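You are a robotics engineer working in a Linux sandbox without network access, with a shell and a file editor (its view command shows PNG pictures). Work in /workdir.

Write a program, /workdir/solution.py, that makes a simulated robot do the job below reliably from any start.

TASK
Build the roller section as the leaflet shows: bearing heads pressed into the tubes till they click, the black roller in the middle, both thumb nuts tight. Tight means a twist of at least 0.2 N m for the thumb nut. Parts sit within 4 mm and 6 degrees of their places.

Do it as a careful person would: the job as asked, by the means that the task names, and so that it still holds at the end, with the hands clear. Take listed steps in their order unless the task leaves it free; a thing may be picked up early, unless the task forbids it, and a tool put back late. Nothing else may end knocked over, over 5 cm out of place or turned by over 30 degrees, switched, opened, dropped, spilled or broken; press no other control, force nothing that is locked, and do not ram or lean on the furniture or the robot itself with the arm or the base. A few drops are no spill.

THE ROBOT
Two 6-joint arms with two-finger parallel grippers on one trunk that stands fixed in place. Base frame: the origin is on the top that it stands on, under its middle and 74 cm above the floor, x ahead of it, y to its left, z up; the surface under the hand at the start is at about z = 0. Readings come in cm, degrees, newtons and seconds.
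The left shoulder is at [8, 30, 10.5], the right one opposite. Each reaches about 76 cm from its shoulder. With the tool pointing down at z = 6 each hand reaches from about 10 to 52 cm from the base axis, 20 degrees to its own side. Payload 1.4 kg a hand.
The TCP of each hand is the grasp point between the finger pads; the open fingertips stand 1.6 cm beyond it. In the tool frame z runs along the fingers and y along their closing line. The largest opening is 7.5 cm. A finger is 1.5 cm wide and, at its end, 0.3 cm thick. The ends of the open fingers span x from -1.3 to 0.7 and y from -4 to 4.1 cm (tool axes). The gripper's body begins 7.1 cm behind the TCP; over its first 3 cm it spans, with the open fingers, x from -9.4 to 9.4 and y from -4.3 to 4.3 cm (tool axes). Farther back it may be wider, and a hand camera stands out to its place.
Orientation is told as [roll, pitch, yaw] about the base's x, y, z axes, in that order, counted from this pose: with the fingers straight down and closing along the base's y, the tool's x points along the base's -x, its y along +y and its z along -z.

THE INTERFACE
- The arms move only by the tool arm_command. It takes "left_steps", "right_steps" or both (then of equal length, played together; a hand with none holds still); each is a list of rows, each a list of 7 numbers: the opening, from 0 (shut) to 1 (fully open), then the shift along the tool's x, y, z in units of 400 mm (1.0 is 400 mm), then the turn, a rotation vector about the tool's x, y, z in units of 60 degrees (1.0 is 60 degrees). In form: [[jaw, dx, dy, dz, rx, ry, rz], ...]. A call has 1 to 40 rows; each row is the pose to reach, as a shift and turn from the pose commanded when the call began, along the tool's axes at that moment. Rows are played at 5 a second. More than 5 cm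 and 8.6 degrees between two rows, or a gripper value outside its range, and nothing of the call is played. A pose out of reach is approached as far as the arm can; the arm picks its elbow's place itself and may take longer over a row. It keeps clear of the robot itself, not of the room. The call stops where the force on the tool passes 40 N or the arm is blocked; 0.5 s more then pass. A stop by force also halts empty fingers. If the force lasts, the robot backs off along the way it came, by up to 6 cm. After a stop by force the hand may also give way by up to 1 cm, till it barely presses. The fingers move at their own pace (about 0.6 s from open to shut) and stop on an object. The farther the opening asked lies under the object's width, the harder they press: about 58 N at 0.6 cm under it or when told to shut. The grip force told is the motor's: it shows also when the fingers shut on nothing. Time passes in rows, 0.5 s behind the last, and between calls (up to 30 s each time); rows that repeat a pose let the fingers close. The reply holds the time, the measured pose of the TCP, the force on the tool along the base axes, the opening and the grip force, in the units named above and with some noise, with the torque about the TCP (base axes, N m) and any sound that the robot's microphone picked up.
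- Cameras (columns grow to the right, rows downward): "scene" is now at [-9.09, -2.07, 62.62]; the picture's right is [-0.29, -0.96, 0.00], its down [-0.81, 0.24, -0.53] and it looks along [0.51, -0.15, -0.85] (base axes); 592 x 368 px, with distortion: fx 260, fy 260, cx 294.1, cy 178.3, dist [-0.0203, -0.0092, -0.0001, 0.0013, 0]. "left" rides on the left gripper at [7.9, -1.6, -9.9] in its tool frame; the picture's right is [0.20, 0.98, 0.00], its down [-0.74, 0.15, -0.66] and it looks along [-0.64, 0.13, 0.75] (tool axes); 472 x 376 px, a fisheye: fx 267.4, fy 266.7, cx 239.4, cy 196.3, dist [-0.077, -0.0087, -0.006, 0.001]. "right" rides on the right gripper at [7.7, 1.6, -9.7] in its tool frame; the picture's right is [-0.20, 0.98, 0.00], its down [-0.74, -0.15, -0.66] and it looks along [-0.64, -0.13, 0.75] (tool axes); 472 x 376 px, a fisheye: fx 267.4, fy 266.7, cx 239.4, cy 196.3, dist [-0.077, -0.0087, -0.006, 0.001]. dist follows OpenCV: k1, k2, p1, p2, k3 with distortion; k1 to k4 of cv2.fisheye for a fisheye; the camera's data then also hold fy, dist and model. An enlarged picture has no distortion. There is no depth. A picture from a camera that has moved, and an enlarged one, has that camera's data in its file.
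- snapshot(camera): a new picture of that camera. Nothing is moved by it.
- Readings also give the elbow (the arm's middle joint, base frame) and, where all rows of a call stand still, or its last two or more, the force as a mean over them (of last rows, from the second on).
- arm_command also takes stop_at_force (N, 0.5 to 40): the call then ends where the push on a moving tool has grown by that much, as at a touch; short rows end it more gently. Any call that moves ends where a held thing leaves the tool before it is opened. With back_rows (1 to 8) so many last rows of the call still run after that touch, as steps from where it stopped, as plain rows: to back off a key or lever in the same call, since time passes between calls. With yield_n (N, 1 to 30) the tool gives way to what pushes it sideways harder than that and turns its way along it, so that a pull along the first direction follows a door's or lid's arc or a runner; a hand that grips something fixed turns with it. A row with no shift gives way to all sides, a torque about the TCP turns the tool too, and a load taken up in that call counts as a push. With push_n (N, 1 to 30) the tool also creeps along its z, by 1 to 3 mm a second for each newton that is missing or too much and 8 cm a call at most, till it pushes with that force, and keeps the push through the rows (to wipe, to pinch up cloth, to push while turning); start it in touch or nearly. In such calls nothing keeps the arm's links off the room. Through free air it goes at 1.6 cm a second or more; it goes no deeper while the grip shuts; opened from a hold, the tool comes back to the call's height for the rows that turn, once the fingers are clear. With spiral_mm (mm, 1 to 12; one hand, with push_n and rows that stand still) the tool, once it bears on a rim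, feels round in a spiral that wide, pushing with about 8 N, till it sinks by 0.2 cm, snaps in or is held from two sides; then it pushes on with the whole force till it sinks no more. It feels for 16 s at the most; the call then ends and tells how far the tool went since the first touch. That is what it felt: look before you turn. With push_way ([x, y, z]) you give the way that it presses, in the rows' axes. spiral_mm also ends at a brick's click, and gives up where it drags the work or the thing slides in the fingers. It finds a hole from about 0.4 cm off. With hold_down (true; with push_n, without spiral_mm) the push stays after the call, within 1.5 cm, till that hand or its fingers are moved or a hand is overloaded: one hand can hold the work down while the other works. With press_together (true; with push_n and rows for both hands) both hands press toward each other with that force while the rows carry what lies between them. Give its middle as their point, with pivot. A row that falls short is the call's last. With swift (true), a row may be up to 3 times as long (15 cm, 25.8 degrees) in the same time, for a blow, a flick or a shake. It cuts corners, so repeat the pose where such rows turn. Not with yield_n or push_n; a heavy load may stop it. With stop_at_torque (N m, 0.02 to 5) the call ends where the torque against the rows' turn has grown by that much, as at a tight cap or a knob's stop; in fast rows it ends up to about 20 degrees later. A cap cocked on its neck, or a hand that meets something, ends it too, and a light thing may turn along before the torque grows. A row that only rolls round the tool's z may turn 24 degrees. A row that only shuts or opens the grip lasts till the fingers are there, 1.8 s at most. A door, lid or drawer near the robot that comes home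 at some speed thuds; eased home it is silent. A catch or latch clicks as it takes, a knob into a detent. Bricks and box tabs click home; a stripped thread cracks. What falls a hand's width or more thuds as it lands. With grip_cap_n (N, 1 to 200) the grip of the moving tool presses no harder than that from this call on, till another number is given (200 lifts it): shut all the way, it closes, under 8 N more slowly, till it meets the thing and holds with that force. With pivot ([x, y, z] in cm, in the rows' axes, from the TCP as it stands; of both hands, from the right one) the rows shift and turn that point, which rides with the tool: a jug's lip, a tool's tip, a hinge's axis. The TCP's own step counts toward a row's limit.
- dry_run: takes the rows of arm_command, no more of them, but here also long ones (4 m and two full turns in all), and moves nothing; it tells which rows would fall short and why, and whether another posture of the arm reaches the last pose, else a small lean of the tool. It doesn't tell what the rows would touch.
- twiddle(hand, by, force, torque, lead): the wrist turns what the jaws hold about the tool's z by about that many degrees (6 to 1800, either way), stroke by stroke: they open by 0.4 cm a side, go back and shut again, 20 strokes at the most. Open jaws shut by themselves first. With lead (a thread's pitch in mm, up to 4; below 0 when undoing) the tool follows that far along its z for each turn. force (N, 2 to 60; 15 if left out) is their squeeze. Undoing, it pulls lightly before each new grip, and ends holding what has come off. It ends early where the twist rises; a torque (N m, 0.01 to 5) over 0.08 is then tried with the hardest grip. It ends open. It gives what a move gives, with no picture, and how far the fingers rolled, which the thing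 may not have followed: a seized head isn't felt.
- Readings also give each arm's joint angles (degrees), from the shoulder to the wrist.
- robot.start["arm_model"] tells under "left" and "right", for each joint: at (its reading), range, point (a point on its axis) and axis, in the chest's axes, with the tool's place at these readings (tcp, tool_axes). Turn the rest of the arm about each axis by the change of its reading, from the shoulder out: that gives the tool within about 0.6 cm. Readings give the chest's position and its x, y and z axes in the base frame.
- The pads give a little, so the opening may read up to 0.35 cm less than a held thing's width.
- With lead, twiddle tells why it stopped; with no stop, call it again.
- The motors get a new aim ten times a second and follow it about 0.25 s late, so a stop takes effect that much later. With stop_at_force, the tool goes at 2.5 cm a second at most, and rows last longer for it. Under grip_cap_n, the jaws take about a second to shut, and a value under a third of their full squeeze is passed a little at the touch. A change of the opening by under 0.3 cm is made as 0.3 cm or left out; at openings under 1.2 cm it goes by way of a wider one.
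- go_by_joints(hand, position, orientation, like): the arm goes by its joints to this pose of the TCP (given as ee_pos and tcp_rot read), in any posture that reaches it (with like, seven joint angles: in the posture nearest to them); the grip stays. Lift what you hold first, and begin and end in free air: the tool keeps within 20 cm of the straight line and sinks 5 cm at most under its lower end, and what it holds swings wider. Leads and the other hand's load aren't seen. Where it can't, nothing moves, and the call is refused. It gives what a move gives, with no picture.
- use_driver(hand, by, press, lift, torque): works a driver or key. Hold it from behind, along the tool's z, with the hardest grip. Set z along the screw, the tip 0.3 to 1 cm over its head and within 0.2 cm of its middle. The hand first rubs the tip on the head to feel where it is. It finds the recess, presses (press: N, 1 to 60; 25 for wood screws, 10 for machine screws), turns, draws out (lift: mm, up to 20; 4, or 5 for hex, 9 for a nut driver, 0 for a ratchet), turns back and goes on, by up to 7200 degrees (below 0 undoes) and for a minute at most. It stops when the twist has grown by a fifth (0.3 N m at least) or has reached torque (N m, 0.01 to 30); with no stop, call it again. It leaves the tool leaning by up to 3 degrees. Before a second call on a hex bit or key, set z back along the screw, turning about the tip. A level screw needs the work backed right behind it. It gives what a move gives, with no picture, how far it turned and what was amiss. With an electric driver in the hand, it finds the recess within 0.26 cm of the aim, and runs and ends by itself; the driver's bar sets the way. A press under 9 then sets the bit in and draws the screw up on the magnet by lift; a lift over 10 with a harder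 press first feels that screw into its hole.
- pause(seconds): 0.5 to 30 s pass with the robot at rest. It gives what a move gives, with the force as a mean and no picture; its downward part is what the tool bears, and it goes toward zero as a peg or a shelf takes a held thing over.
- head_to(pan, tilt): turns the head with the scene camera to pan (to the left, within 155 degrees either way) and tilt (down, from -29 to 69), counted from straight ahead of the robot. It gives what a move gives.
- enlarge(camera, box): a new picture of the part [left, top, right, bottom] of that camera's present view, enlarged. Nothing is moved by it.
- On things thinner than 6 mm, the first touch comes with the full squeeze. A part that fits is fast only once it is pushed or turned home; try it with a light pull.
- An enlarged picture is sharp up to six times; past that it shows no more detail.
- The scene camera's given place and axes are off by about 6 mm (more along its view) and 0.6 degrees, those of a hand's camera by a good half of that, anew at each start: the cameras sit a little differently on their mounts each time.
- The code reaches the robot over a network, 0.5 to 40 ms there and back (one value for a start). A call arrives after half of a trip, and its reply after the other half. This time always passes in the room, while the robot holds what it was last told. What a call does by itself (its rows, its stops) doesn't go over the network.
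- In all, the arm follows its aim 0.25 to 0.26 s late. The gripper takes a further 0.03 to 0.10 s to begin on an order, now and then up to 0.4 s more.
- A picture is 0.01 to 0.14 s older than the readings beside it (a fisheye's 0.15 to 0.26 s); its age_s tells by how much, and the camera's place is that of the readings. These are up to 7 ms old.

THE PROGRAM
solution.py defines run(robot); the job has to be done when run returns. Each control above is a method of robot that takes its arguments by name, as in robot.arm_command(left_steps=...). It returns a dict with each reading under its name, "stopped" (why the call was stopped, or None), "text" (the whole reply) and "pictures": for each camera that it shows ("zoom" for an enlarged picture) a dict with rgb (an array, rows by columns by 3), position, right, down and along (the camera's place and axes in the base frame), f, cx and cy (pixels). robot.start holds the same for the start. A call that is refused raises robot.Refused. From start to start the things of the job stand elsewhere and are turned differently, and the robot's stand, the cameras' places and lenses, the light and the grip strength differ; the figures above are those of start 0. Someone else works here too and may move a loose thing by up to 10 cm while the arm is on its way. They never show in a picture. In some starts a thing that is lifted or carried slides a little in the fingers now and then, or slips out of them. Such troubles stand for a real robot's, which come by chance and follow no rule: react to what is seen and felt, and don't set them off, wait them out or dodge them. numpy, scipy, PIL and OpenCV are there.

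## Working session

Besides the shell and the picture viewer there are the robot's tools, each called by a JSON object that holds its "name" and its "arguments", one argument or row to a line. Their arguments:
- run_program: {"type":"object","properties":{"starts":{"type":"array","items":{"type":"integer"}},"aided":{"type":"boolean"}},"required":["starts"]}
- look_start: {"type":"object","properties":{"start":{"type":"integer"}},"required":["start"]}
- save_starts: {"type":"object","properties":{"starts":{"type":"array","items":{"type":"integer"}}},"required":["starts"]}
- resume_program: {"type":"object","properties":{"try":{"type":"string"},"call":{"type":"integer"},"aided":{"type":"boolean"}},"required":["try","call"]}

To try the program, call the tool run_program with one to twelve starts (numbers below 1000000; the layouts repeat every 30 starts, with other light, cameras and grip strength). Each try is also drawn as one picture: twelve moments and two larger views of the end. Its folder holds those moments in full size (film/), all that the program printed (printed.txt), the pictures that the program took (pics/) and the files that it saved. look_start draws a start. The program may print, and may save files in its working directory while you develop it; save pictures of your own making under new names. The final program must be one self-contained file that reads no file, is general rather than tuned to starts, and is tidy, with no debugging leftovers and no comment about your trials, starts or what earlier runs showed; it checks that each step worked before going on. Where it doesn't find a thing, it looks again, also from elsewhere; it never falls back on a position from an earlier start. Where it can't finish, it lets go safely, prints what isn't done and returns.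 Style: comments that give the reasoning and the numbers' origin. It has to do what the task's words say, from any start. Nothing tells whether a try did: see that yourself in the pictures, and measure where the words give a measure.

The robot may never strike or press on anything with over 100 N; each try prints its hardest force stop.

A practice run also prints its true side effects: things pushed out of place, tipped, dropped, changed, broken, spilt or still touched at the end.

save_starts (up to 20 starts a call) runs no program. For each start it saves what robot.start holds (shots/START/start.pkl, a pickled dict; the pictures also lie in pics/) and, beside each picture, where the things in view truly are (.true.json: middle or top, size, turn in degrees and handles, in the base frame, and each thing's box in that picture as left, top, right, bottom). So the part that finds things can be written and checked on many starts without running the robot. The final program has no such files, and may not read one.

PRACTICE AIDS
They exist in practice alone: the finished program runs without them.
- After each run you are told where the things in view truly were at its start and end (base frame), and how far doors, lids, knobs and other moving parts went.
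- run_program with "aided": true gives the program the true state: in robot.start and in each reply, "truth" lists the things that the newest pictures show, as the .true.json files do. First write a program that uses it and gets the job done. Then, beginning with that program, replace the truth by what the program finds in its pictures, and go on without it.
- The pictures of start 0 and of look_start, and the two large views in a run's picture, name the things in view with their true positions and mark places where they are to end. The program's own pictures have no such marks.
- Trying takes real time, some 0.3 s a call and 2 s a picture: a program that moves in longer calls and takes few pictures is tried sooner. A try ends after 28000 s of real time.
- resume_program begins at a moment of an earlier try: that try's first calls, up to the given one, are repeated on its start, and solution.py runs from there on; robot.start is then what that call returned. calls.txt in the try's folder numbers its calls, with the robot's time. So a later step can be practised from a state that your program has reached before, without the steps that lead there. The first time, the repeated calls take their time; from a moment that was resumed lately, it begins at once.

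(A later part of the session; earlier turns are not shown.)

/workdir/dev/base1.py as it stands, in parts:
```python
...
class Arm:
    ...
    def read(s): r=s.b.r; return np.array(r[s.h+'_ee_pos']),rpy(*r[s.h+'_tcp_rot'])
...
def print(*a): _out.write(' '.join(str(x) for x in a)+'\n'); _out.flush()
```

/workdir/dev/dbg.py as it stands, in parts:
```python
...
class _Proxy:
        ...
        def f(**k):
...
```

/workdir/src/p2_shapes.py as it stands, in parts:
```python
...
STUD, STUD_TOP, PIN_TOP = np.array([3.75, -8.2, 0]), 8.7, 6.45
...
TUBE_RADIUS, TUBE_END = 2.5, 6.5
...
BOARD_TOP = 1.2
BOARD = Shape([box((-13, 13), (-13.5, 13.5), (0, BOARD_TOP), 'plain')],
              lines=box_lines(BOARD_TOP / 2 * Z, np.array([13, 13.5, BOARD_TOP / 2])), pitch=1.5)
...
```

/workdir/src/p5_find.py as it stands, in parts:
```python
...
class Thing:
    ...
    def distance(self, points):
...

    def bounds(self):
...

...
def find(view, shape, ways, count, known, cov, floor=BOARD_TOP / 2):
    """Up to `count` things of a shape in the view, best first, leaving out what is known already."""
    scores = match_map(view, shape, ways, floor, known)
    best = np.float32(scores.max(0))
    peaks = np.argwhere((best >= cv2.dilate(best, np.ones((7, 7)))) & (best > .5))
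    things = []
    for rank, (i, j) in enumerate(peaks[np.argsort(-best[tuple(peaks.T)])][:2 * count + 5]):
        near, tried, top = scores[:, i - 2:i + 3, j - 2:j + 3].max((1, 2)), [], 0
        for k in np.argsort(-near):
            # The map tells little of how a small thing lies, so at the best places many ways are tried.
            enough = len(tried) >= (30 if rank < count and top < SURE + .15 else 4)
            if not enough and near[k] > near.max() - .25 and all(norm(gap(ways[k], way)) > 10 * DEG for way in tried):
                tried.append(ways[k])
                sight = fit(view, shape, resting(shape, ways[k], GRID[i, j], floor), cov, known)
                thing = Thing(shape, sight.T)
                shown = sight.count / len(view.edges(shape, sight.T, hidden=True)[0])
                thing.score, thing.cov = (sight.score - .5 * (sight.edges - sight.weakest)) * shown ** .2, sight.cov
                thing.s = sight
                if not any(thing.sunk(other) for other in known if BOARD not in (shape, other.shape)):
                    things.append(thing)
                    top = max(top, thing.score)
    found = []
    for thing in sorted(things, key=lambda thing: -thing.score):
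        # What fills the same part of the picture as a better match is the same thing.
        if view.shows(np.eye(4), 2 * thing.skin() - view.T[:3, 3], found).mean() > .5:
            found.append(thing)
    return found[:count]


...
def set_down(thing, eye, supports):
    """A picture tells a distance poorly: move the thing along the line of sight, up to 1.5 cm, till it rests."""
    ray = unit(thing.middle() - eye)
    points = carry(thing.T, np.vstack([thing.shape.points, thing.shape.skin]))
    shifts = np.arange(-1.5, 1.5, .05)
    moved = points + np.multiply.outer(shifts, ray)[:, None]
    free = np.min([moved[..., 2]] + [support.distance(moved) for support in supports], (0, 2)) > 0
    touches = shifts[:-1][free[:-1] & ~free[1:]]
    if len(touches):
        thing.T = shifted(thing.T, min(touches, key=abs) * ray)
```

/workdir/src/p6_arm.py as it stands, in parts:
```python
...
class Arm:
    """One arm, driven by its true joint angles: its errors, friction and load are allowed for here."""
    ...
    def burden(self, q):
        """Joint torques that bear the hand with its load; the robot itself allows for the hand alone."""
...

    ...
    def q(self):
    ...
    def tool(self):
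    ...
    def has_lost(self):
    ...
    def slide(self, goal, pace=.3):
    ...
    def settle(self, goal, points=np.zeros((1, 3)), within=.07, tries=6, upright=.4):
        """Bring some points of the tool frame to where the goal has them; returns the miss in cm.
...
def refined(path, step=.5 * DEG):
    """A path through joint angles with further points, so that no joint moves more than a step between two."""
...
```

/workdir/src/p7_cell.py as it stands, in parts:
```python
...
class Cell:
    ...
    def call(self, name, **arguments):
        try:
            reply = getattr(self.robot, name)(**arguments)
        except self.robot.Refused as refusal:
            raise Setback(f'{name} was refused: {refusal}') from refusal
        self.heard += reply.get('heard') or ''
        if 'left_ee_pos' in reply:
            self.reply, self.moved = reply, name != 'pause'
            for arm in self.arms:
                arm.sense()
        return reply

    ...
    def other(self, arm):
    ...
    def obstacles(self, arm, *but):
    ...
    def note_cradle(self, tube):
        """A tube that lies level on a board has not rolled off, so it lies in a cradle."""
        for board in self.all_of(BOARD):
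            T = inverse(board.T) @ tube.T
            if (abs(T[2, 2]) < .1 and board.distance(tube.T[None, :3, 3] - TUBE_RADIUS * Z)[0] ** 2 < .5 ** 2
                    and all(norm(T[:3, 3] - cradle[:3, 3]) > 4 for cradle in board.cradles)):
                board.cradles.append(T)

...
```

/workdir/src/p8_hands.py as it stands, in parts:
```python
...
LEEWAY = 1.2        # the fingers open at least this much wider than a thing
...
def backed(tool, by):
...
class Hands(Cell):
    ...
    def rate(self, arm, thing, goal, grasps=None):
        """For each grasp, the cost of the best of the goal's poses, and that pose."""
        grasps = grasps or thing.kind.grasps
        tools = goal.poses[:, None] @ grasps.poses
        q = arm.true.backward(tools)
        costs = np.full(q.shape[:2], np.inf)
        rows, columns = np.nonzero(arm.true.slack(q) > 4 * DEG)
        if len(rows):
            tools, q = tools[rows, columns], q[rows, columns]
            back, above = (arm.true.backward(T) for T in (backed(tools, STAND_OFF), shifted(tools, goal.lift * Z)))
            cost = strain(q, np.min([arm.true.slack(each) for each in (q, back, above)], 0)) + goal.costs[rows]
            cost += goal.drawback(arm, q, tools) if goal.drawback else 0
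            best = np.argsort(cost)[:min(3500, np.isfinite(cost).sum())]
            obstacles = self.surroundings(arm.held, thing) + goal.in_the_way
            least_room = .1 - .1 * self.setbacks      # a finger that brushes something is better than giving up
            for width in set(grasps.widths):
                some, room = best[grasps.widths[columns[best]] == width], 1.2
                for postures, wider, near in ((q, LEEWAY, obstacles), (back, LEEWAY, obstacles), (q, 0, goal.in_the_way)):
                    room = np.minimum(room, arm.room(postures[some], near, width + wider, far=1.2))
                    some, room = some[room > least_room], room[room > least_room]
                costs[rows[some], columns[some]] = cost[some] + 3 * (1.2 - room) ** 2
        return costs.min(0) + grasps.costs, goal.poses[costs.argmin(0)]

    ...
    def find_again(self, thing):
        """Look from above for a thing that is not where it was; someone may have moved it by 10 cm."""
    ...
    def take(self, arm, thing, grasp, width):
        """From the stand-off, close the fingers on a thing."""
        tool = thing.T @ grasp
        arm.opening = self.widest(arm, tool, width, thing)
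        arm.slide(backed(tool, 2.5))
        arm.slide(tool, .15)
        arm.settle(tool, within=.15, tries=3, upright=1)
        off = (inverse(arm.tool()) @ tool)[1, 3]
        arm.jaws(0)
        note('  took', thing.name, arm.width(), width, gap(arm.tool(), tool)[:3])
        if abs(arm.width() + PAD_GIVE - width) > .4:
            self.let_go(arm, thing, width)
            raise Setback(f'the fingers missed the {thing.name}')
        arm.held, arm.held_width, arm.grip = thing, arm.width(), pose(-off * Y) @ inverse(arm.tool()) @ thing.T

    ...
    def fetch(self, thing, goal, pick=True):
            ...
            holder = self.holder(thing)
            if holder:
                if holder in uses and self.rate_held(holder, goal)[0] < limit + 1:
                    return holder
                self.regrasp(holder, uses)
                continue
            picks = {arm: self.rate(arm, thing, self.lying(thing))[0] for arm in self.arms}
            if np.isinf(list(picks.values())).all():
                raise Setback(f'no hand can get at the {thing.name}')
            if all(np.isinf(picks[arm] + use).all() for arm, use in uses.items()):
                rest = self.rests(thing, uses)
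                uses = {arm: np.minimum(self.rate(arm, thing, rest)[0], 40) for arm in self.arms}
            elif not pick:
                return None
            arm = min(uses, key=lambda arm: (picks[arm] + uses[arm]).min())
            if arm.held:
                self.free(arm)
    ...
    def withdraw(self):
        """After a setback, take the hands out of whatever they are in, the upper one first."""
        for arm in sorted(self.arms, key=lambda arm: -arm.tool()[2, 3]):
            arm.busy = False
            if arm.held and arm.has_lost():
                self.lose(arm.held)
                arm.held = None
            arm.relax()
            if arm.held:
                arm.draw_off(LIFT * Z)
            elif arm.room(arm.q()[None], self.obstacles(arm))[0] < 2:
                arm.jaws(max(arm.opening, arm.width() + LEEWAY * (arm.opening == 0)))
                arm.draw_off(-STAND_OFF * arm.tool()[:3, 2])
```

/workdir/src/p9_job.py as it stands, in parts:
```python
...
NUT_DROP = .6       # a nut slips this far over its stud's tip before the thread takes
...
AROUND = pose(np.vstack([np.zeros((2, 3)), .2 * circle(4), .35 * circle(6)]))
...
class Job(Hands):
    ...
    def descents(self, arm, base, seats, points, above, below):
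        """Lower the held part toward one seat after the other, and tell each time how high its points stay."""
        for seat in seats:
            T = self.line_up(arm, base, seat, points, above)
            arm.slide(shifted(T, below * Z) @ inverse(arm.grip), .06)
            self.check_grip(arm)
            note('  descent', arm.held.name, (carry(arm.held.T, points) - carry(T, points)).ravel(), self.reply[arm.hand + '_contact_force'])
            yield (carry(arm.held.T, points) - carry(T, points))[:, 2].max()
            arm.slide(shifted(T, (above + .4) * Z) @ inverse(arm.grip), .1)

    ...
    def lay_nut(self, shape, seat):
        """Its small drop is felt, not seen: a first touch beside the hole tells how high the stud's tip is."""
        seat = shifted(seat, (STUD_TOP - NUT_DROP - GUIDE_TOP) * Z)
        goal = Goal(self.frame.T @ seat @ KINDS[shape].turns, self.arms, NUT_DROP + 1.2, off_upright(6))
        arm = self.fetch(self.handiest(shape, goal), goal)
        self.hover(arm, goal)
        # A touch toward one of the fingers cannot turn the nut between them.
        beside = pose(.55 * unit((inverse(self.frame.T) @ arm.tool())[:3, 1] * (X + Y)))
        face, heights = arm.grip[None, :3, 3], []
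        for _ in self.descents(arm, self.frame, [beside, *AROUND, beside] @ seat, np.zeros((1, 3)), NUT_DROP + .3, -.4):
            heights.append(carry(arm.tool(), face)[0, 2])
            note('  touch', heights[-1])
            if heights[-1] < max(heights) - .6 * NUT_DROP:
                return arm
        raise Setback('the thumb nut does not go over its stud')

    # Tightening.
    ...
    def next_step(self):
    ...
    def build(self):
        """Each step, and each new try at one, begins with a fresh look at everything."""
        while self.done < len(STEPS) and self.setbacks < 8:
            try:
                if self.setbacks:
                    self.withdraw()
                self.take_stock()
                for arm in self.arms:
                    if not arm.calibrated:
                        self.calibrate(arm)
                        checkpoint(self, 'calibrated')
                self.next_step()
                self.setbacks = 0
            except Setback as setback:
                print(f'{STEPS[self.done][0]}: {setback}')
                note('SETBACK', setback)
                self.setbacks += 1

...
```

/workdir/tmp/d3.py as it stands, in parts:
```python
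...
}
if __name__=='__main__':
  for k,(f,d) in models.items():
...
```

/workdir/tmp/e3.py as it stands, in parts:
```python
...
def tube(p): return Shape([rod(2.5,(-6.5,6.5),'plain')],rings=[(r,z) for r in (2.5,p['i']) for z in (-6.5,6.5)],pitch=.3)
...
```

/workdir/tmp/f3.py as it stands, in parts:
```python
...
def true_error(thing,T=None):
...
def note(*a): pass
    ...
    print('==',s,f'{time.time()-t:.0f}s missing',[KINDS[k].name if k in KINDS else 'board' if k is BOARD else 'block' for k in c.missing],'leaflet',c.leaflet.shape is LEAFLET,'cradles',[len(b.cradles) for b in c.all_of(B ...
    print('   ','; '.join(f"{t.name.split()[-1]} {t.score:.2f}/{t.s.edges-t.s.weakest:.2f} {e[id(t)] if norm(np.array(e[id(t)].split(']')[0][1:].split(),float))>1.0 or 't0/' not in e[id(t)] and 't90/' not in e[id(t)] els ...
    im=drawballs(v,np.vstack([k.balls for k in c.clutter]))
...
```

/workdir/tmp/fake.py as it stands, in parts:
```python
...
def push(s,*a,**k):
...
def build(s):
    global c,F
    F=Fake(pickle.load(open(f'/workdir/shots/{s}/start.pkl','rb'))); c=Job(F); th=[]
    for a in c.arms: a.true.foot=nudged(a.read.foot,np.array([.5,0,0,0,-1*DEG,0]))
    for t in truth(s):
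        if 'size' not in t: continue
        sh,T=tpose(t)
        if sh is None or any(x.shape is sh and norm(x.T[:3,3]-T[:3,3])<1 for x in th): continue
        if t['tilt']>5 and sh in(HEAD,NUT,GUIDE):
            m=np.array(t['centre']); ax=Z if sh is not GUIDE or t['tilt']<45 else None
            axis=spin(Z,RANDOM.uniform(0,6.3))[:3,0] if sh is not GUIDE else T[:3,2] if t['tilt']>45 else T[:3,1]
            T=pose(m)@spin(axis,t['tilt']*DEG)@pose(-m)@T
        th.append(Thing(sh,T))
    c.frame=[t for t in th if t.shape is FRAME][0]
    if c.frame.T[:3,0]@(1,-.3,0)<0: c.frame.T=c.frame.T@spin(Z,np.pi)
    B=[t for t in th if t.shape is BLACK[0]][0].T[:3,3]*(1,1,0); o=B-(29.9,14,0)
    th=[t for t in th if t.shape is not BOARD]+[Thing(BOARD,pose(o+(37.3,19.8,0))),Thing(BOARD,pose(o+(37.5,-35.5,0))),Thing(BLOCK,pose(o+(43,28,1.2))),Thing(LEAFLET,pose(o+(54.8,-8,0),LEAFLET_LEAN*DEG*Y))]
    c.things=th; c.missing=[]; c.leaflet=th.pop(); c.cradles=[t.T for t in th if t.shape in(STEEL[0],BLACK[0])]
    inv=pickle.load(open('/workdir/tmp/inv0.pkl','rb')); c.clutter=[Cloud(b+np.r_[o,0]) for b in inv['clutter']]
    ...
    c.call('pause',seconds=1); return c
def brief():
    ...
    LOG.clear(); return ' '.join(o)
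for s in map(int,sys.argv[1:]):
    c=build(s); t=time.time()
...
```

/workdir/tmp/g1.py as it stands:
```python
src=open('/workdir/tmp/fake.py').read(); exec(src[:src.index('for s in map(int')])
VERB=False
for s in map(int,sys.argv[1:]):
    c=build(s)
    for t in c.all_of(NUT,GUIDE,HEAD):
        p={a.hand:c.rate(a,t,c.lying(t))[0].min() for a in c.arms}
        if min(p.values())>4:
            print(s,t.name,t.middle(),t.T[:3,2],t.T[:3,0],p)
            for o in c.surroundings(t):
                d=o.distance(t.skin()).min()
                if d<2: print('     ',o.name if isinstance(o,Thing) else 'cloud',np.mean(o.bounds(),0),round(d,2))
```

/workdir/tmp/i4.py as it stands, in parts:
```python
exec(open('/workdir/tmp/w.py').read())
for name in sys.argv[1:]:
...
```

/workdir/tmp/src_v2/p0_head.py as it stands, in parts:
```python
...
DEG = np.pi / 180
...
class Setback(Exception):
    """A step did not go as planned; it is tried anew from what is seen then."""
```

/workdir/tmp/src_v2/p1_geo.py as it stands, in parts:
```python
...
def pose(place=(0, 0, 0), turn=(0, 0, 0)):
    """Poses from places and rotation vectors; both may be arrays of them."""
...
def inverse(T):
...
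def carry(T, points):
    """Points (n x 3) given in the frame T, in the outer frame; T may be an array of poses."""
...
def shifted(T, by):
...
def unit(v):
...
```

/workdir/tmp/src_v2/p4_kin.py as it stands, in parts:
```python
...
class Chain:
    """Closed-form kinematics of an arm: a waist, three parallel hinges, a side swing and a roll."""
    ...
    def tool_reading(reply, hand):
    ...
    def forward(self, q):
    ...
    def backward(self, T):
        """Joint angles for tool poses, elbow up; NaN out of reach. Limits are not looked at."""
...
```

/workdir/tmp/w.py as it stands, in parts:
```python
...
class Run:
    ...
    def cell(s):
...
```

```bash
cd /workdir && cat > tmp/i8.py <<'E'
exec(open('/workdir/tmp/w.py').read())
def replay(R):
    """aims and motors after every call (valid till the first stop)"""
    c=R.cell(); aim={a.hand:a.aim for a in c.arms}; out=[]; F={f['n']:f for f in R.extra['follow']}
    for i,(n,k,r) in enumerate(R.log):
        if 'left_ee_pos' not in r: continue
        for a in c.arms:
            rows=k.get(a.hand+'_steps')
            if rows:
                w=np.array(rows[-1]); aim[a.hand]=a.read.backward(a.read.forward(aim[a.hand])@pose(w[1:4]*40,w[4:]*60*DEG)); m=a.read.backward(Chain.tool_reading(r,a.hand))
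                if i in F and F[i]['hand']==a.hand: aim[a.hand]=m+F[i]['lag']
                out.append(dict(n=i,hand=a.hand,aim=aim[a.hand],m=m,rows=len(rows),f=F.get(i),b=a.burden(m),force=r[a.hand+'_contact_force']))
    return out
if __name__=='__main__' and len(sys.argv)>3:
    R=Run(sys.argv[1]); O_=replay(R); p=None
    for o in O_:
        if int(sys.argv[2])<=o['n']<=int(sys.argv[3]):
            if p: print(o['n'],o['rows'],'dAim',(o['aim']-p['aim'])/DEG,'dM',(o['m']-p['m'])/DEG,'lag',(o['aim']-o['m'])/DEG,o['force'])
            else: print('q',o['m']/DEG,'burden',o['b'])
            p=o
E
OMP_NUM_THREADS=1 python tmp/i8.py 027_start17 1230 1235;  OMP_NUM_THREADS=1 python tmp/i8.py 027_start17 1239 1257; OMP_NUM_THREADS=1 python tmp/i8.py 027_start17 1152 1157; grep -h "settle" runs/027_start{0,2,8,17}/out.txt | awk '{print $3}' | python -c "
import sys,numpy as np; print(len(sys.stdin.read().split()))"
```

```text
q [ 53.17  12.94  20.75  62.46 -14.6    1.  ] burden [ 0.   -2.81 -2.22  0.15 -0.17 -0.  ]
1231 9 dAim [-2.05  3.23  4.1  -5.77 -0.11 -1.03] dM [-1.16  1.37  3.46 -5.1  -0.07 -0.68] lag [ 0.14  1.39 -0.05 -1.05 -0.7  -0.59] [-1.2, 1.2, 3.2]
1232 2 dAim [ 0.92 -2.42  0.05 -0.68  0.7  -0.04] dM [ 0.29 -0.08  0.01 -0.14 -0.   -0.01] lag [ 0.77 -0.95 -0.01 -1.59  0.   -0.63] [1.0, 0.7, 0.6]
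1233 2 dAim [ 0.17 -0.18  0.01 -0.44 -0.   -0.17] dM [ 0.04 -0.23  0.21 -0.29 -0.01 -0.06] lag [ 0.9  -0.9  -0.21 -1.73  0.01 -0.74] [0.4, 0.9, 0.3]
1234 2 dAim [ 0.16  2.53 -1.45  0.99 -0.01  0.74] dM [ 0.31  0.17  0.02  0.01 -0.3   0.01] lag [ 0.74  1.46 -1.68 -0.75  0.3  -0.01] [-1.5, -2.6, 2.3]
1235 2 dAim [-0.  0. -0.  0.  0. -0.] dM [ 0.03  0.09 -0.31  0.21 -1.21 -0.07] lag [ 0.7   1.36 -1.37 -0.96  1.5   0.05] [0.6, -2.7, 1.7]
q [-41.35  15.03   4.73  31.34   0.    -7.61] burden [ 0.   -4.07 -3.39 -0.88  0.   -0.  ]
1242 11 dAim [ 1.84 -0.89  2.27  1.83 -2.12  2.29] dM [ 1.18  0.3   0.54  0.19 -0.68  0.99] lag [ 1.2  -0.25  1.04  0.78 -0.67  1.28] [0.2, -1.2, 0.4]
1243 2 dAim [-0.17  0.22 -1.07  0.1   0.68 -0.2 ] dM [ 0.    0.05 -0.01  0.28  0.    0.06] lag [ 1.02 -0.08 -0.01  0.6  -0.    1.02] [-1.0, 0.3, -0.2]
1244 2 dAim [ 0.18  0.05 -0.01 -0.75  0.    0.11] dM [ 0.01  0.03 -0.07  0.15  0.08 -0.  ] lag [ 1.19 -0.06  0.04 -0.3  -0.08  1.14] [0.1, -0.6, -0.8]
1245 2 dAim [ 0.16  0.03 -0.07 -0.84  0.08  0.23] dM [ 0.31 -0.12  0.23 -0.22 -0.16  0.1 ] lag [ 1.04  0.09 -0.26 -0.92  0.16  1.28] [-0.3, -0.1, -0.1]
1246 2 dAim [-0.76 -0.12  0.23 -0.2   1.63  0.01] dM [-0.36 -0.   -0.05 -0.04  1.05 -0.03] lag [ 0.64 -0.03  0.02 -1.09  0.73  1.32] [-0.4, 0.2, 0.3]
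1247 2 dAim [-0.36 -0.   -0.05 -0.14  0.14  0.15] dM [-0.04  0.02 -0.06  0.05  0.06  0.05] lag [ 0.31 -0.05  0.03 -1.28  0.81  1.41] [-0.9, 1.5, -0.4]
1248 2 dAim [-0.04  0.02 -0.06 -0.1   0.26  0.16] dM [-0.17  0.   -0.03 -0.13  0.28  0.2 ] lag [ 0.45 -0.03  0.01 -1.26  0.79  1.38] [-0.2, 0.5, -0.5]
1251 2 dAim [-0.18  1.24 -0.07  1.07  0.74  0.33] dM [-0.24  0.32 -0.1   0.1   0.83  0.43] lag [ 0.5   0.88  0.03 -0.29  0.7   1.28] [-0.6, 1.0, 0.6]
1252 2 dAim [-0.23 -1.03 -0.06  0.07  0.56  0.06] dM [-0.16 -0.05 -0.03  0.01  0.32  0.12] lag [ 0.43 -0.1  -0.   -0.23  0.94  1.23] [0.2, 0.6, -0.3]
1253 2 dAim [-0.16 -0.05 -0.03  0.01  0.48  0.01] dM [ 0.01 -0.1   0.16 -0.16  0.04  0.1 ] lag [ 0.26 -0.05 -0.19 -0.06  1.37  1.14] [-0.8, 0.2, -0.5]
1254 2 dAim [ 0.01 -0.1   0.16 -0.16  0.19 -0.57] dM [-0.14  0.02 -0.04  0.06  0.42 -0.04] lag [ 0.42 -0.16  0.01 -0.28  1.14  0.6 ] [0.1, 0.5, -0.3]
1255 2 dAim [-0.14  0.02 -0.04  0.06  0.37 -0.04] dM [-0.26 -0.01  0.   -0.03  0.74 -0.04] lag [ 0.54 -0.14 -0.03 -0.19  0.76  0.61] [0.2, -0.1, -0.4]
1256 2 dAim [-0.26 -0.01  0.   -0.03  0.52 -0.04] dM [-0.19  0.03 -0.05  0.02  0.09  0.01] lag [ 0.46 -0.18  0.02 -0.24  1.19  0.56] [-0.8, 0.6, -0.5]
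1257 15 dAim [ 1.33  1.47  3.55 -4.04 -2.66  0.8 ] dM [ 0.47  0.58  2.06 -3.34 -1.04  0.18] lag [ 1.32  0.71  1.51 -0.94 -0.43  1.18] [-1.3, 0.2, 2.1]
q [ 79.28 -32.93  66.34  39.05 -27.18 -94.35] burden [ 0.   -1.34 -2.78 -0.4  -0.29 -0.  ]
1153 8 dAim [ -4.16   5.16   3.33 -10.31   1.35  -4.31] dM [ -4.56   4.7    2.9  -10.25   0.96  -4.94] lag [-0.26  1.39  0.62 -2.05  1.34 -1.13] [-1.8, -0.1, 3.1]
1154 2 dAim [ 0.26 -0.41 -0.62  0.03 -0.01 -0.05] dM [-0.25 -0.01  0.01 -0.47  0.68 -1.08] lag [ 0.25  0.99 -0.01 -1.56  0.65 -0.11] [-1.5, 0.6, 0.8]
1155 2 dAim [-0.25 -0.02  0.01 -0.3   0.29  0.3 ] dM [ 0.01 -0.04  0.   -0.11  0.09  0.06] lag [-0.01  1.01 -0.   -1.75  0.85  0.14] [-1.4, 0.4, 1.0]
1156 2 dAim [ 0.01  0.17  0.   -0.29  0.06  0.06] dM [ 0.01  0.37  0.05 -0.57  0.09  0.06] lag [-0.01  0.82 -0.05 -1.47  0.82  0.14] [-0.4, 0.0, 2.0]
1157 2 dAim [ 0.  0. -0.  0. -0.  0.] dM [ 0.16 -0.52 -0.28 -2.51 -0.52 -0.05] lag [-0.17  1.33  0.23  1.05  1.33  0.2 ] [-1.2, -0.1, 3.7]
978
```

```bash
cd /workdir && python - <<'E'
def sub(f,a,b,n=1):
    s=open(f).read(); assert s.count(a)==n,(f,a,s.count(a)); open(f,'w').write(s.replace(a,b))
sub('src/p5_find.py',"                thing.s = sight\n","")
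sub('tmp/f3.py',"/{t.s.edges-t.s.weakest:.2f}","")
sub('src/p5_find.py',"up to 1.5 cm, till","up to 2.5 cm, till")
sub('src/p5_find.py',"np.arange(-1.5, 1.5, .05)","np.arange(-2.5, 2.5, .05)")
sub('src/p7_cell.py',"board.distance(tube.T[None, :3, 3] - TUBE_RADIUS * Z)[0] ** 2 < .5 ** 2","abs(board.distance(tube.T[:3, 3] - TUBE_RADIUS * Z)) < .5")
sub('src/p7_cell.py',"""            T = inverse(board.T) @ tube.T
            if (abs(T[2, 2]) < .1 and abs(board.distance(tube.T[:3, 3] - TUBE_RADIUS * Z)) < .5
""","""            T = inverse(board.T) @ tube.T
            if (abs(T[2, 2]) < .1 and (np.abs(T[:3, 3] - (BOARD_TOP + TUBE_RADIUS) * Z) < (*BOARD.high[:2], .5)).all()
""")
# rating
sub('src/p8_hands.py',"""            least_room = .1 - .1 * self.setbacks      # a finger that brushes something is better than giving up""",
"""            least_room = max(.1 - .15 * self.setbacks, -.5)     # a finger that brushes something is better than giving up""")
sub('src/p8_hands.py',"""                for postures, wider, near in ((q, LEEWAY, obstacles), (back, LEEWAY, obstacles), (q, 0, goal.in_the_way)):
                    room = np.minimum(room, arm.room(postures[some], near, width + wider, far=1.2))""",
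"""                for postures, wider in ((q, LEEWAY), (back, LEEWAY), (q, 0)):
                    room = np.minimum(room, arm.room(postures[some], obstacles, width + wider, far=1.2))""")
sub('src/p8_hands.py',"""        arm.slide(backed(tool, 2.5))
""","""        arm.slide(backed(tool, 2.8))
        arm.settle(backed(tool, 2.8), within=.25, tries=2)
""")
sub('src/p8_hands.py',"""                raise Setback(f'no hand can get at the {thing.name}')""","""                self.find_again(thing)      # seen from close by it may lie otherwise, or be something else
                raise Setback(f'no hand can get at the {thing.name}')""")
sub('src/p8_hands.py',"""            arm.busy = False
            if arm.held and arm.has_lost():""","""            arm.busy = arm.aim_sure = False
            if arm.held and arm.has_lost():""")
sub('src/p9_job.py',"""            arm.slide(shifted(T, below * Z) @ inverse(arm.grip), .06)
""","""            arm.slide(shifted(T, below * Z) @ inverse(arm.grip), .06)
            if below < 0:       # it is meant to touch: the joints' friction alone could hold it up by 0.4 cm
                arm.push(-4 * Z)
""")
s=open('src/p9_job.py').read()
a=s.index("        # A touch toward one of the fingers"); b=s.index("        raise Setback('the thumb nut does not go over")
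s=s[:a]+'''        # A touch toward one of the fingers cannot turn the nut between them.
        beside = pose(.6 * unit((inverse(self.frame.T) @ arm.tool())[:3, 1] * (X + Y)))
        face, tip = arm.grip[None, :3, 3], STUD_TOP - .2        # the arm's height is true to about 0.2 cm
        for attempt, _ in enumerate(self.descents(arm, self.frame, [beside, *AROUND] @ seat, np.zeros((1, 3)), NUT_DROP + .3, -.3)):
            height = carry(arm.tool(), face)[0, 2]
            note('  touch', height, true_error(arm.held))
            tip = max(tip, height)
            if attempt and .6 * NUT_DROP < tip - height < 2 * NUT_DROP:       # lower still, it has missed the stud
                return arm
'''+s[b:]
open('src/p9_job.py','w').write(s)
sub('src/p9_job.py',"self.setbacks < 8","self.setbacks < 10")
E
grep -n "cradles\|stands" tmp/fake.py; sed -i 's/c.cradles=\[t.T for t in th if t.shape in(STEEL\[0\],BLACK\[0\])\]/[c.note_cradle(t) for t in th if t.shape in(STEEL[0],BLACK[0])]/' tmp/fake.py
(OMP_NUM_THREADS=1 timeout 500 python tmp/fake.py 1 3 4 6 7 9 > tmp/a.txt 2>&1 &  OMP_NUM_THREADS=1 timeout 500 python tmp/fake.py 10 11 12 15 16 19 > tmp/b.txt 2>&1; wait); cat tmp/a.txt tmp/b.txt
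```

```text
68:    c.things=th; c.missing=[]; c.leaflet=th.pop(); c.cradles=[t.T for t in th if t.shape in(STEEL[0],BLACK[0])]
1 ok sim 796 cpu 78 | ^Rh1 ^Lt6 vLt4 vRh2 | vLt11 ^Rh1 ^Lt3 vLt1 vRh3 vLt3 ^Rt1 vRt1 | | ^Rh1 ^Lt5 vLt4 vRh2 | vLt11 ^Rh1 ^Lt3 vLt1 vRh3 vLt2 ^Rt1 vRt0 | | ^Rh1 ^Lt4 vLt2 vRh2 | vLt9 ^Lt2 vLt4 ^Rh2 ^Lt2 vLt1 vRh3 vLt4 | ^Rg2 vRg1 | ^Rg3 vRg2 | ^Rn3 vRn2 ^Rd20 @R244/0 @R244/0 | ^Ln2 vLn2 ^Ld20 @R244/0 @R244/0 |
3 SETBACK no free way for the left arm sim 478 cpu 67 | ^Rh1 ^Lt1 vLt2 vRh2 | vLt2 ^Rh1 ^Lt2 vLt0 vRh3 vLt2 ^Lt2 vLt1 | | ^Rh1 ^Lt1 vLt2 vRh2 | vLt2 ^Rh1 ^Lt1 vLt0 vRh3 vLt2 ^Lt1 vLt1 | | ^Rh1 ^Lt2 vLt2 vRh2 | vLt2 ^Rh1 ^Lt2 vLt0
4 ok sim 764 cpu 67 | ^Rh1 ^Lt2 vLt2 vRh2 | vLt3 ^Rh1 ^Lt3 vLt0 vRh3 vLt4 ^Lt2 vLt2 | | ^Rh1 ^Lt2 vLt2 vRh2 | vLt3 ^Rh1 ^Lt2 vLt0 vRh3 vLt3 ^Lt2 vLt1 | | ^Rh1 ^Lt2 vLt2 vRh2 | vLt3 ^Rh1 ^Lt2 vLt0 vRh3 vLt2 ^Lt2 vLt0 | ^Rg2 vRg1 | ^Rg3 vRg1 | ^Ln3 vLn5 ^Ld40 @R184/5 @R184/5 | ^Ln2 vLn2 ^Ld20 @L164/5 @L164/5 |
6 ok sim 773 cpu 68 | ^Rh1 ^Lt2 vLt2 vRh2 | vLt3 ^Rh1 ^Lt2 vLt1 vRh3 vLt3 ^Lt2 vLt1 | | ^Rh1 ^Lt3 vLt2 vRh2 | vLt3 ^Rh1 ^Lt2 vLt1 vRh3 vLt2 ^Lt1 vLt0 | | ^Rh1 ^Lt2 vLt2 vRh2 | vLt3 ^Rh1 ^Lt2 vLt1 vRh3 vLt2 ^Lt1 vLt0 | ^Rg2 vRg1 | ^Rg2 vRg1 | ^Ln3 vLn3 ^Ld30 @R244/0 @R244/0 | ^Ln2 vLn1 ^Ld10 @L244/0 @L244/0 |
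7 ok sim 775 cpu 69 | ^Rh1 ^Lt2 vLt1 vRh2 | vLt4 ^Rh1 ^Lt2 vLt1 vRh3 vLt3 ^Lt2 vLt1 | | ^Rh1 ^Lt2 vLt1 vRh2 | vLt3 ^Rh1 ^Lt2 vLt0 vRh3 vLt3 ^Lt2 vLt1 | | ^Rh1 ^Lt2 vLt1 vRh2 | vLt3 ^Rh1 ^Lt2 vLt0 vRh3 vLt2 ^Lt2 vLt0 | ^Rg2 vRg1 | ^Rg2 vRg1 | ^Ln3 vLn4 ^Ld40 @R220/5 @R220/5 | ^Ln3 vLn2 ^Ld20 @R236/5 @R236/5 |
9 SETBACK no free way for the left arm sim 223 cpu 37 | ^Rh1 ^Lt1 vLt2 vRh2 | vLt2 ^Rh1 ^Lt2 vLt0 vRh3 vLt3 ^Lt2 vLt1 | | ^Rh1 ^Lt1 vLt2
10 ok sim 770 cpu 76 | ^Rh1 ^Lt1 vLt2 vRh2 | vLt2 ^Rh1 ^Lt2 vLt0 vRh3 vLt2 ^Lt2 vLt1 | | ^Rh1 ^Lt1 vLt2 vRh2 | vLt2 ^Rh1 ^Lt2 vLt0 vRh3 vLt2 ^Lt1 vLt1 | | ^Rh1 ^Lt2 vLt2 vRh2 | vLt2 ^Rh1 ^Lt2 vLt0 vRh3 vLt2 ^Lt1 vLt0 | ^Rg2 vRg1 | ^Rg3 vRg1 | ^Ln3 vLn4 ^Ld30 @R236/5 @R236/5 | ^Ln2 vLn2 ^Ld10 @L240/0 @L240/0 |
11 ok sim 782 cpu 60 | ^Rh1 ^Lt2 vLt2 vRh2 | vLt4 ^Rh1 ^Lt3 vLt0 vRh3 vLt3 ^Lt2 vLt1 | | ^Rh1 ^Lt2 vLt2 vRh2 | vLt4 ^Rh1 ^Lt3 vLt0 vRh3 vLt3 ^Lt1 vLt1 | | ^Rh1 ^Lt2 vLt2 vRh2 | vLt4 ^Rh1 ^Lt3 vLt0 vRh3 vLt2 ^Lt2 vLt0 | ^Rg1 vRg1 | ^Rg3 vRg1 | ^Ln3 vLn4 ^Ld30 @R236/5 @R236/5 | ^Ln2 vLn2 ^Ld10 @L236/5 @L236/5 |
12 SETBACK no free way for the left arm sim 28 cpu 13 | ^Rh1 ^Lt1 vLt2
15 ok sim 789 cpu 75 | ^Rh1 ^Lt4 vLt2 vRh2 | vLt10 ^Rh1 ^Lt4 vLt3 vRh3 vLt4 ^Lt2 vLt1 | | ^Rh1 ^Lt1 vLt3 vRh2 | vLt5 ^Rh1 ^Lt4 vLt1 vRh3 vLt4 ^Rt1 vRt1 | | ^Rh1 ^Lt2 vLt3 vRh2 | vLt5 ^Rh1 ^Lt4 vLt1 vRh3 vLt4 ^Rt1 vRt1 | ^Rg2 vRg1 | ^Rg2 vRg1 | ^Rn3 vRn3 ^Rd30 @R244/0 @R244/0 | ^Ln2 vLn2 ^Ld20 @R244/0 @R244/0 |
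16 ok sim 730 cpu 63 | ^Rh1 ^Lt2 vLt2 vRh2 | vLt2 ^Rh1 ^Lt2 vLt0 vRh3 vLt4 | | ^Rh1 ^Lt2 vLt2 vRh2 | vLt2 ^Rh1 ^Lt2 vLt0 vRh3 vLt2 ^Lt2 vLt1 | | ^Rh1 ^Lt2 vLt2 vRh2 | vLt2 ^Rh1 ^Lt2 vLt0 vRh3 vLt1 | ^Rg3 vRg2 | ^Rg3 vRg3 | ^Ln2 vLn2 ^Ld20 @R236/5 @R236/5 | ^Ln2 vLn1 ^Ld10 @L244/0 @L244/0 |
19 ok sim 801 cpu 70 | ^Rh1 ^Lt3 vLt2 vRh2 | vLt6 ^Rh1 ^Lt3 vLt1 vRh3 vLt4 ^Rt2 vRt1 | | ^Rh1 ^Lt3 vLt2 vRh2 | vLt6 ^Rh1 ^Lt3 vLt1 vRh3 vLt2 ^Rt1 vRt1 | | ^Rh1 ^Lt2 vLt2 vRh2 | vLt6 ^Rh1 ^Lt3 vLt1 vRh3 vLt2 ^Rt1 vRt0 | ^Rg2 vRg1 | ^Rg3 vRg2 | ^Rn3 vRn3 ^Rd30 @R240/0 @R240/0 | ^Ln5 vLn7 ^Ld50 @R232/5 @R232/5 |
```

```bash
cd /workdir && cat > tmp/j1.py <<'E'
import sys; sys.argv=['x','12']
src=open('/workdir/tmp/fake.py').read(); exec(src[:src.index('for s in map(int')])
_route=Arm.route
def route(s,goal,margin=2.):
    try: return _route(s,goal,margin)
    except Setback:
        if margin<1:
            load=(s.held.shape,s.grip) if s.held else (None,None); q=np.array([s.q(),goal]); print('ends',q/DEG,s.room(q,[],None,*load),'other',s.cell.other(s).q()/DEG)
            fine=refined(q,4*DEG)
            for o in s.cell.obstacles(s):
                r=s.room(fine,[o],None,*load,top=False)
                if r.min()<2: print(getattr(o,'name','cloud'),o.bounds(),r)
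        raise
Arm.route=route
c=build(12)
try: c.next_step()
except Setback as e: print(e)
E
OMP_NUM_THREADS=1 python tmp/j1.py
```

```text
[1] plans [5.08 5.68 5.14 5.61 5.57 5.54]
[1] pick right bearing head [ 29.1  -22.9    3.05] 0.80 2.46 [-0.34  0.    2.69] [ 0.34  0.   -0.94]
[10]   took bearing head 0.85 1.00 [-0. -0.  0.]
[14] pick left steel tube [37.8 24.7  3.7] 1.40 2.62 [0. 0. 3.] [ 0.98  0.   -0.17]
[24]   took steel tube 4.85 5.00 [-0.  0.  0.]
[28] hover left steel tube 1.89 [24.  -4.   6.5] [0. 0. 1.] [-0.   -0.98 -0.17]
[39] hover right bearing head 1.47 [23.95 -3.98 12.69] [ 0. -0.  1.] [ 0.17  0.3  -0.94]
[47]   descent bearing head [-0.  -0.   0.2] [0.0, 0.0, 0.6]
[48]   push 10 [23.94 -3.99 12.89] [0.0, 0.0, 0.6] snap
[61] plans [4.2  4.64 3.83 4.54 4.67 4.07]
[61] hover left steel tube 2.01 [37.8 24.7  3.7] [-0.02  1.   -0.  ] [ 0.   -0.17 -0.98]
[77] pick right bearing head [ 29.   -15.1    3.05] 0.80 3.55 [-0.5   0.    2.62] [ 0.5   0.   -0.87]
[87]   took bearing head 0.85 1.00 [ 0.  0. -0.]
[91] pick left steel tube [37.74 25.89  3.43] 1.71 0.29 [ 0.   0.  -1.5] [-0.98  0.    0.17]
[101]   took steel tube 4.85 5.00 [-0.  0. -0.]
[105] hover left steel tube 0.10 [22.   -8.    8.95] [ 0. -0. -1.] [ 0.49 -0.85 -0.17]
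[119] hover right bearing head 2.73 [22.01 -7.97 15.08] [ 0. -0.  1.] [ 0.43  0.25 -0.87]
[127]   descent bearing head [-0.  -0.   0.2] [0.0, 0.0, 0.6]
[129]   push 10 [22.01 -7.97 15.28] [0.0, 0.0, 0.6] snap
[142] hover left steel tube 2.70 [37.8 24.7  3.7] [ 0.02 -1.    0.  ] [-0.    0.17 -0.98]
[156] pick left steel tube [37.77 24.69  3.44] 1.63 1.18 [0. 0. 0.] [0.98 0.   0.17]
[163]   took steel tube 4.85 5.00 [-0. -0.  0.]
[167] hover left steel tube 1.18 [47.2   1.56  4.1 ] [ 0.03 -1.    0.  ] [ 0.26 -0.16 -0.95]
[180]   descent steel tube [-0.05  0.02 -0.33 -0.04  0.02 -0.34] [-0.3, 0.2, 0.0]
```

```bash
cd /workdir && python - <<'E'
s=open('tmp/j1.py').read()
s=s[:s.index('c=build(12)')]+'''VERB=False
class Done(Exception): pass
def stop(*a,**k): raise Done
Job.descents=stop
for seed in range(14):
    RANDOM=np.random.default_rng(seed); c=build(12 if seed%2 else 9)
    try: c.next_step()
    except Setback as e: print(seed,e,brief())
    except Done: print(seed,'ok',brief())
'''
open('tmp/j1.py','w').write(s)
E
OMP_NUM_THREADS=1 python tmp/j1.py
```

```text
0 ok | ^Rh1 ^Lt1 vLt2 vRh2
1 ok | ^Rh1 ^Lt1 vLt2 vRh1
2 ok | ^Rh1 ^Lt1 vLt2 vRh2
3 ok | ^Rh1 ^Lt1 vLt2 vRh1
ends [[-29.32  14.78  11.9   69.27   8.07  59.33]
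 [-62.18  -5.96  61.44 -44.18 -27.54   4.26]] [3.  1.9] other [ 14.13 -22.15  39.72  53.4    0.53  -0.74]
frame (array([22.25, -9.8 ,  0.28]), array([44.75,  8.2 ,  8.7 ])) [ 3.    3.    3.    2.48  1.9   1.22  0.78 -0.03 -0.66 -0.75 -1.06 -0.9  -0.52 -0.54 -0.7  -0.79 -0.36 -0.35 -0.24 -0.32 -0.34 -1.19 -2.   -1.42 -0.61 -0.25 -0.56 -0.47  0.44  1.68]
black tube (array([23.69, 17.66,  1.2 ]), array([28.91, 30.74,  6.2 ])) [3.   3.   3.   3.   3.   2.98 3.   3.   3.   3.   2.5  1.63 0.81 0.33 0.46 1.09 1.96 2.9  3.   3.   3.   3.   3.   3.   3.   3.   3.   3.   3.   3.  ]
frame (array([20.7, 16.5,  0. ]), array([46.7, 43.5,  1.2])) [ 3.    3.    2.03  1.06  0.14 -0.68 -0.7  -0.7  -0.31 -0.58 -0.57  0.3   1.82  3.    3.    3.    3.    3.    3.    3.    3.    3.    3.    3.    3.    3.    3.    3.    3.    3.  ]
4 no free way for the left arm | ^Rh1 ^Lt1 vLt2
ends [[-25.92  20.89   3.93  70.65   8.4   62.75]
 [-45.83  -5.6   60.5  -41.06 -43.5    8.61]] [3.  1.9] other [ 17.33 -15.91  35.74  51.14  -0.52   2.29]
frame (array([28.14, -8.09,  0.28]), array([51.26, 10.69,  8.7 ])) [ 3.    3.    2.79  2.06  1.52  0.74  0.13 -0.56 -0.62 -0.94 -0.81 -0.78 -0.89 -0.8  -0.72 -0.65 -0.38 -0.35 -0.25 -0.28 -0.28 -0.31 -0.35 -0.33 -0.28 -0.29 -0.03  1.25  2.69]
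black tube (array([27.19, 18.06,  1.2 ]), array([32.41, 31.14,  6.2 ])) [ 3.    3.    2.94  2.73  2.72  2.7   2.72  2.82  2.99  3.    2.15  1.3   0.51 -0.23 -0.73 -0.45  0.31  1.15  1.97  2.76  3.    3.    3.    3.    3.    3.    3.    3.    3.  ]
frame (array([24.2, 16.9,  0. ]), array([50.2, 43.9,  1.2])) [ 3.    2.97  1.87  0.83 -0.13 -0.52 -0.69 -0.63 -0.68 -0.69 -0.56 -0.22  1.16  2.6   3.    3.    3.    3.    3.    3.    3.    3.    3.    3.    3.    3.    3.    3.    3.  ]
5 no free way for the left arm | ^Rh1 ^Lt1 vLt2
ends [[-29.32  14.78  11.9   69.27   8.07  59.33]
 [-62.18  -5.96  61.44 -44.18 -27.54   4.26]] [3.  1.9] other [ 14.13 -22.15  39.72  53.4    0.53  -0.74]
frame (array([22.25, -9.8 ,  0.28]), array([44.75,  8.2 ,  8.7 ])) [ 3.    3.    3.    2.48  1.9   1.22  0.78 -0.03 -0.66 -0.75 -1.06 -0.9  -0.52 -0.54 -0.7  -0.79 -0.36 -0.35 -0.24 -0.32 -0.34 -1.19 -2.   -1.42 -0.61 -0.25 -0.56 -0.47  0.44  1.68]
black tube (array([23.69, 17.66,  1.2 ]), array([28.91, 30.74,  6.2 ])) [3.   3.   3.   3.   3.   2.98 3.   3.   3.   3.   2.5  1.63 0.81 0.33 0.46 1.09 1.96 2.9  3.   3.   3.   3.   3.   3.   3.   3.   3.   3.   3.   3.  ]
frame (array([20.7, 16.5,  0. ]), array([46.7, 43.5,  1.2])) [ 3.    3.    2.03  1.06  0.14 -0.68 -0.7  -0.7  -0.31 -0.58 -0.57  0.3   1.82  3.    3.    3.    3.    3.    3.    3.    3.    3.    3.    3.    3.    3.    3.    3.    3.    3.  ]
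6 no free way for the left arm | ^Rh1 ^Lt1 vLt2
7 ok | ^Rh1 ^Lt1 vLt2 vRh1
8 ok | ^Rh1 ^Lt1 vLt2 vRh2
9 ok | ^Rh1 ^Lt1 vLt2 vRh1
10 ok | ^Rh1 ^Lt1 vLt2 vRh2
11 ok | ^Rh1 ^Lt1 vLt2 vRh1
12 ok | ^Rh1 ^Lt1 vLt2 vRh2
13 ok | ^Rh1 ^Lt1 vLt2 vRh1
```

```bash
cd /workdir; ls; wc -l src/*.py; cat mk.sh; cat dev/x0.py; cat tmp/j1.py
```

```text
__pycache__
dev
mk.sh
pics
runs
shots
solution.py
src
start0
tmp
    22 src/p0_head.py
    82 src/p1_geo.py
   206 src/p2_shapes.py
   224 src/p3_vision.py
   108 src/p4_kin.py
   153 src/p5_find.py
    62 src/p5b_kinds.py
   326 src/p6_arm.py
   327 src/p7_cell.py
   351 src/p8_hands.py
   337 src/p9_job.py
  2198 total
#!/bin/bash
# mk.sh main.py [checkpoint.pkl] : development build
cd /workdir; cat src/p[0-9]*.py "$1" > solution.py
if [ -n "$2" ]; then python -c "
import base64,zlib,sys; print('RESUME=',base64.b64encode(zlib.compress(open('$2','rb').read())))" >> solution.py; fi
cat dev/dbg.py >> solution.py; python -m py_compile solution.py; wc -l solution.py
import sys; sys.argv=['x','12']
src=open('/workdir/tmp/fake.py').read(); exec(src[:src.index('for s in map(int')])
_route=Arm.route
def route(s,goal,margin=2.):
    try: return _route(s,goal,margin)
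    except Setback:
        if margin<1:
            load=(s.held.shape,s.grip) if s.held else (None,None); q=np.array([s.q(),goal]); print('ends',q/DEG,s.room(q,[],None,*load),'other',s.cell.other(s).q()/DEG)
            fine=refined(q,4*DEG)
            for o in s.cell.obstacles(s):
                r=s.room(fine,[o],None,*load,top=False)
                if r.min()<2: print(getattr(o,'name','cloud'),o.bounds(),r)
        raise
Arm.route=route
VERB=False
class Done(Exception): pass
def stop(*a,**k): raise Done
Job.descents=stop
for seed in range(14):
    RANDOM=np.random.default_rng(seed); c=build(12 if seed%2 else 9)
    try: c.next_step()
    except Setback as e: print(seed,e,brief())
    except Done: print(seed,'ok',brief())
```

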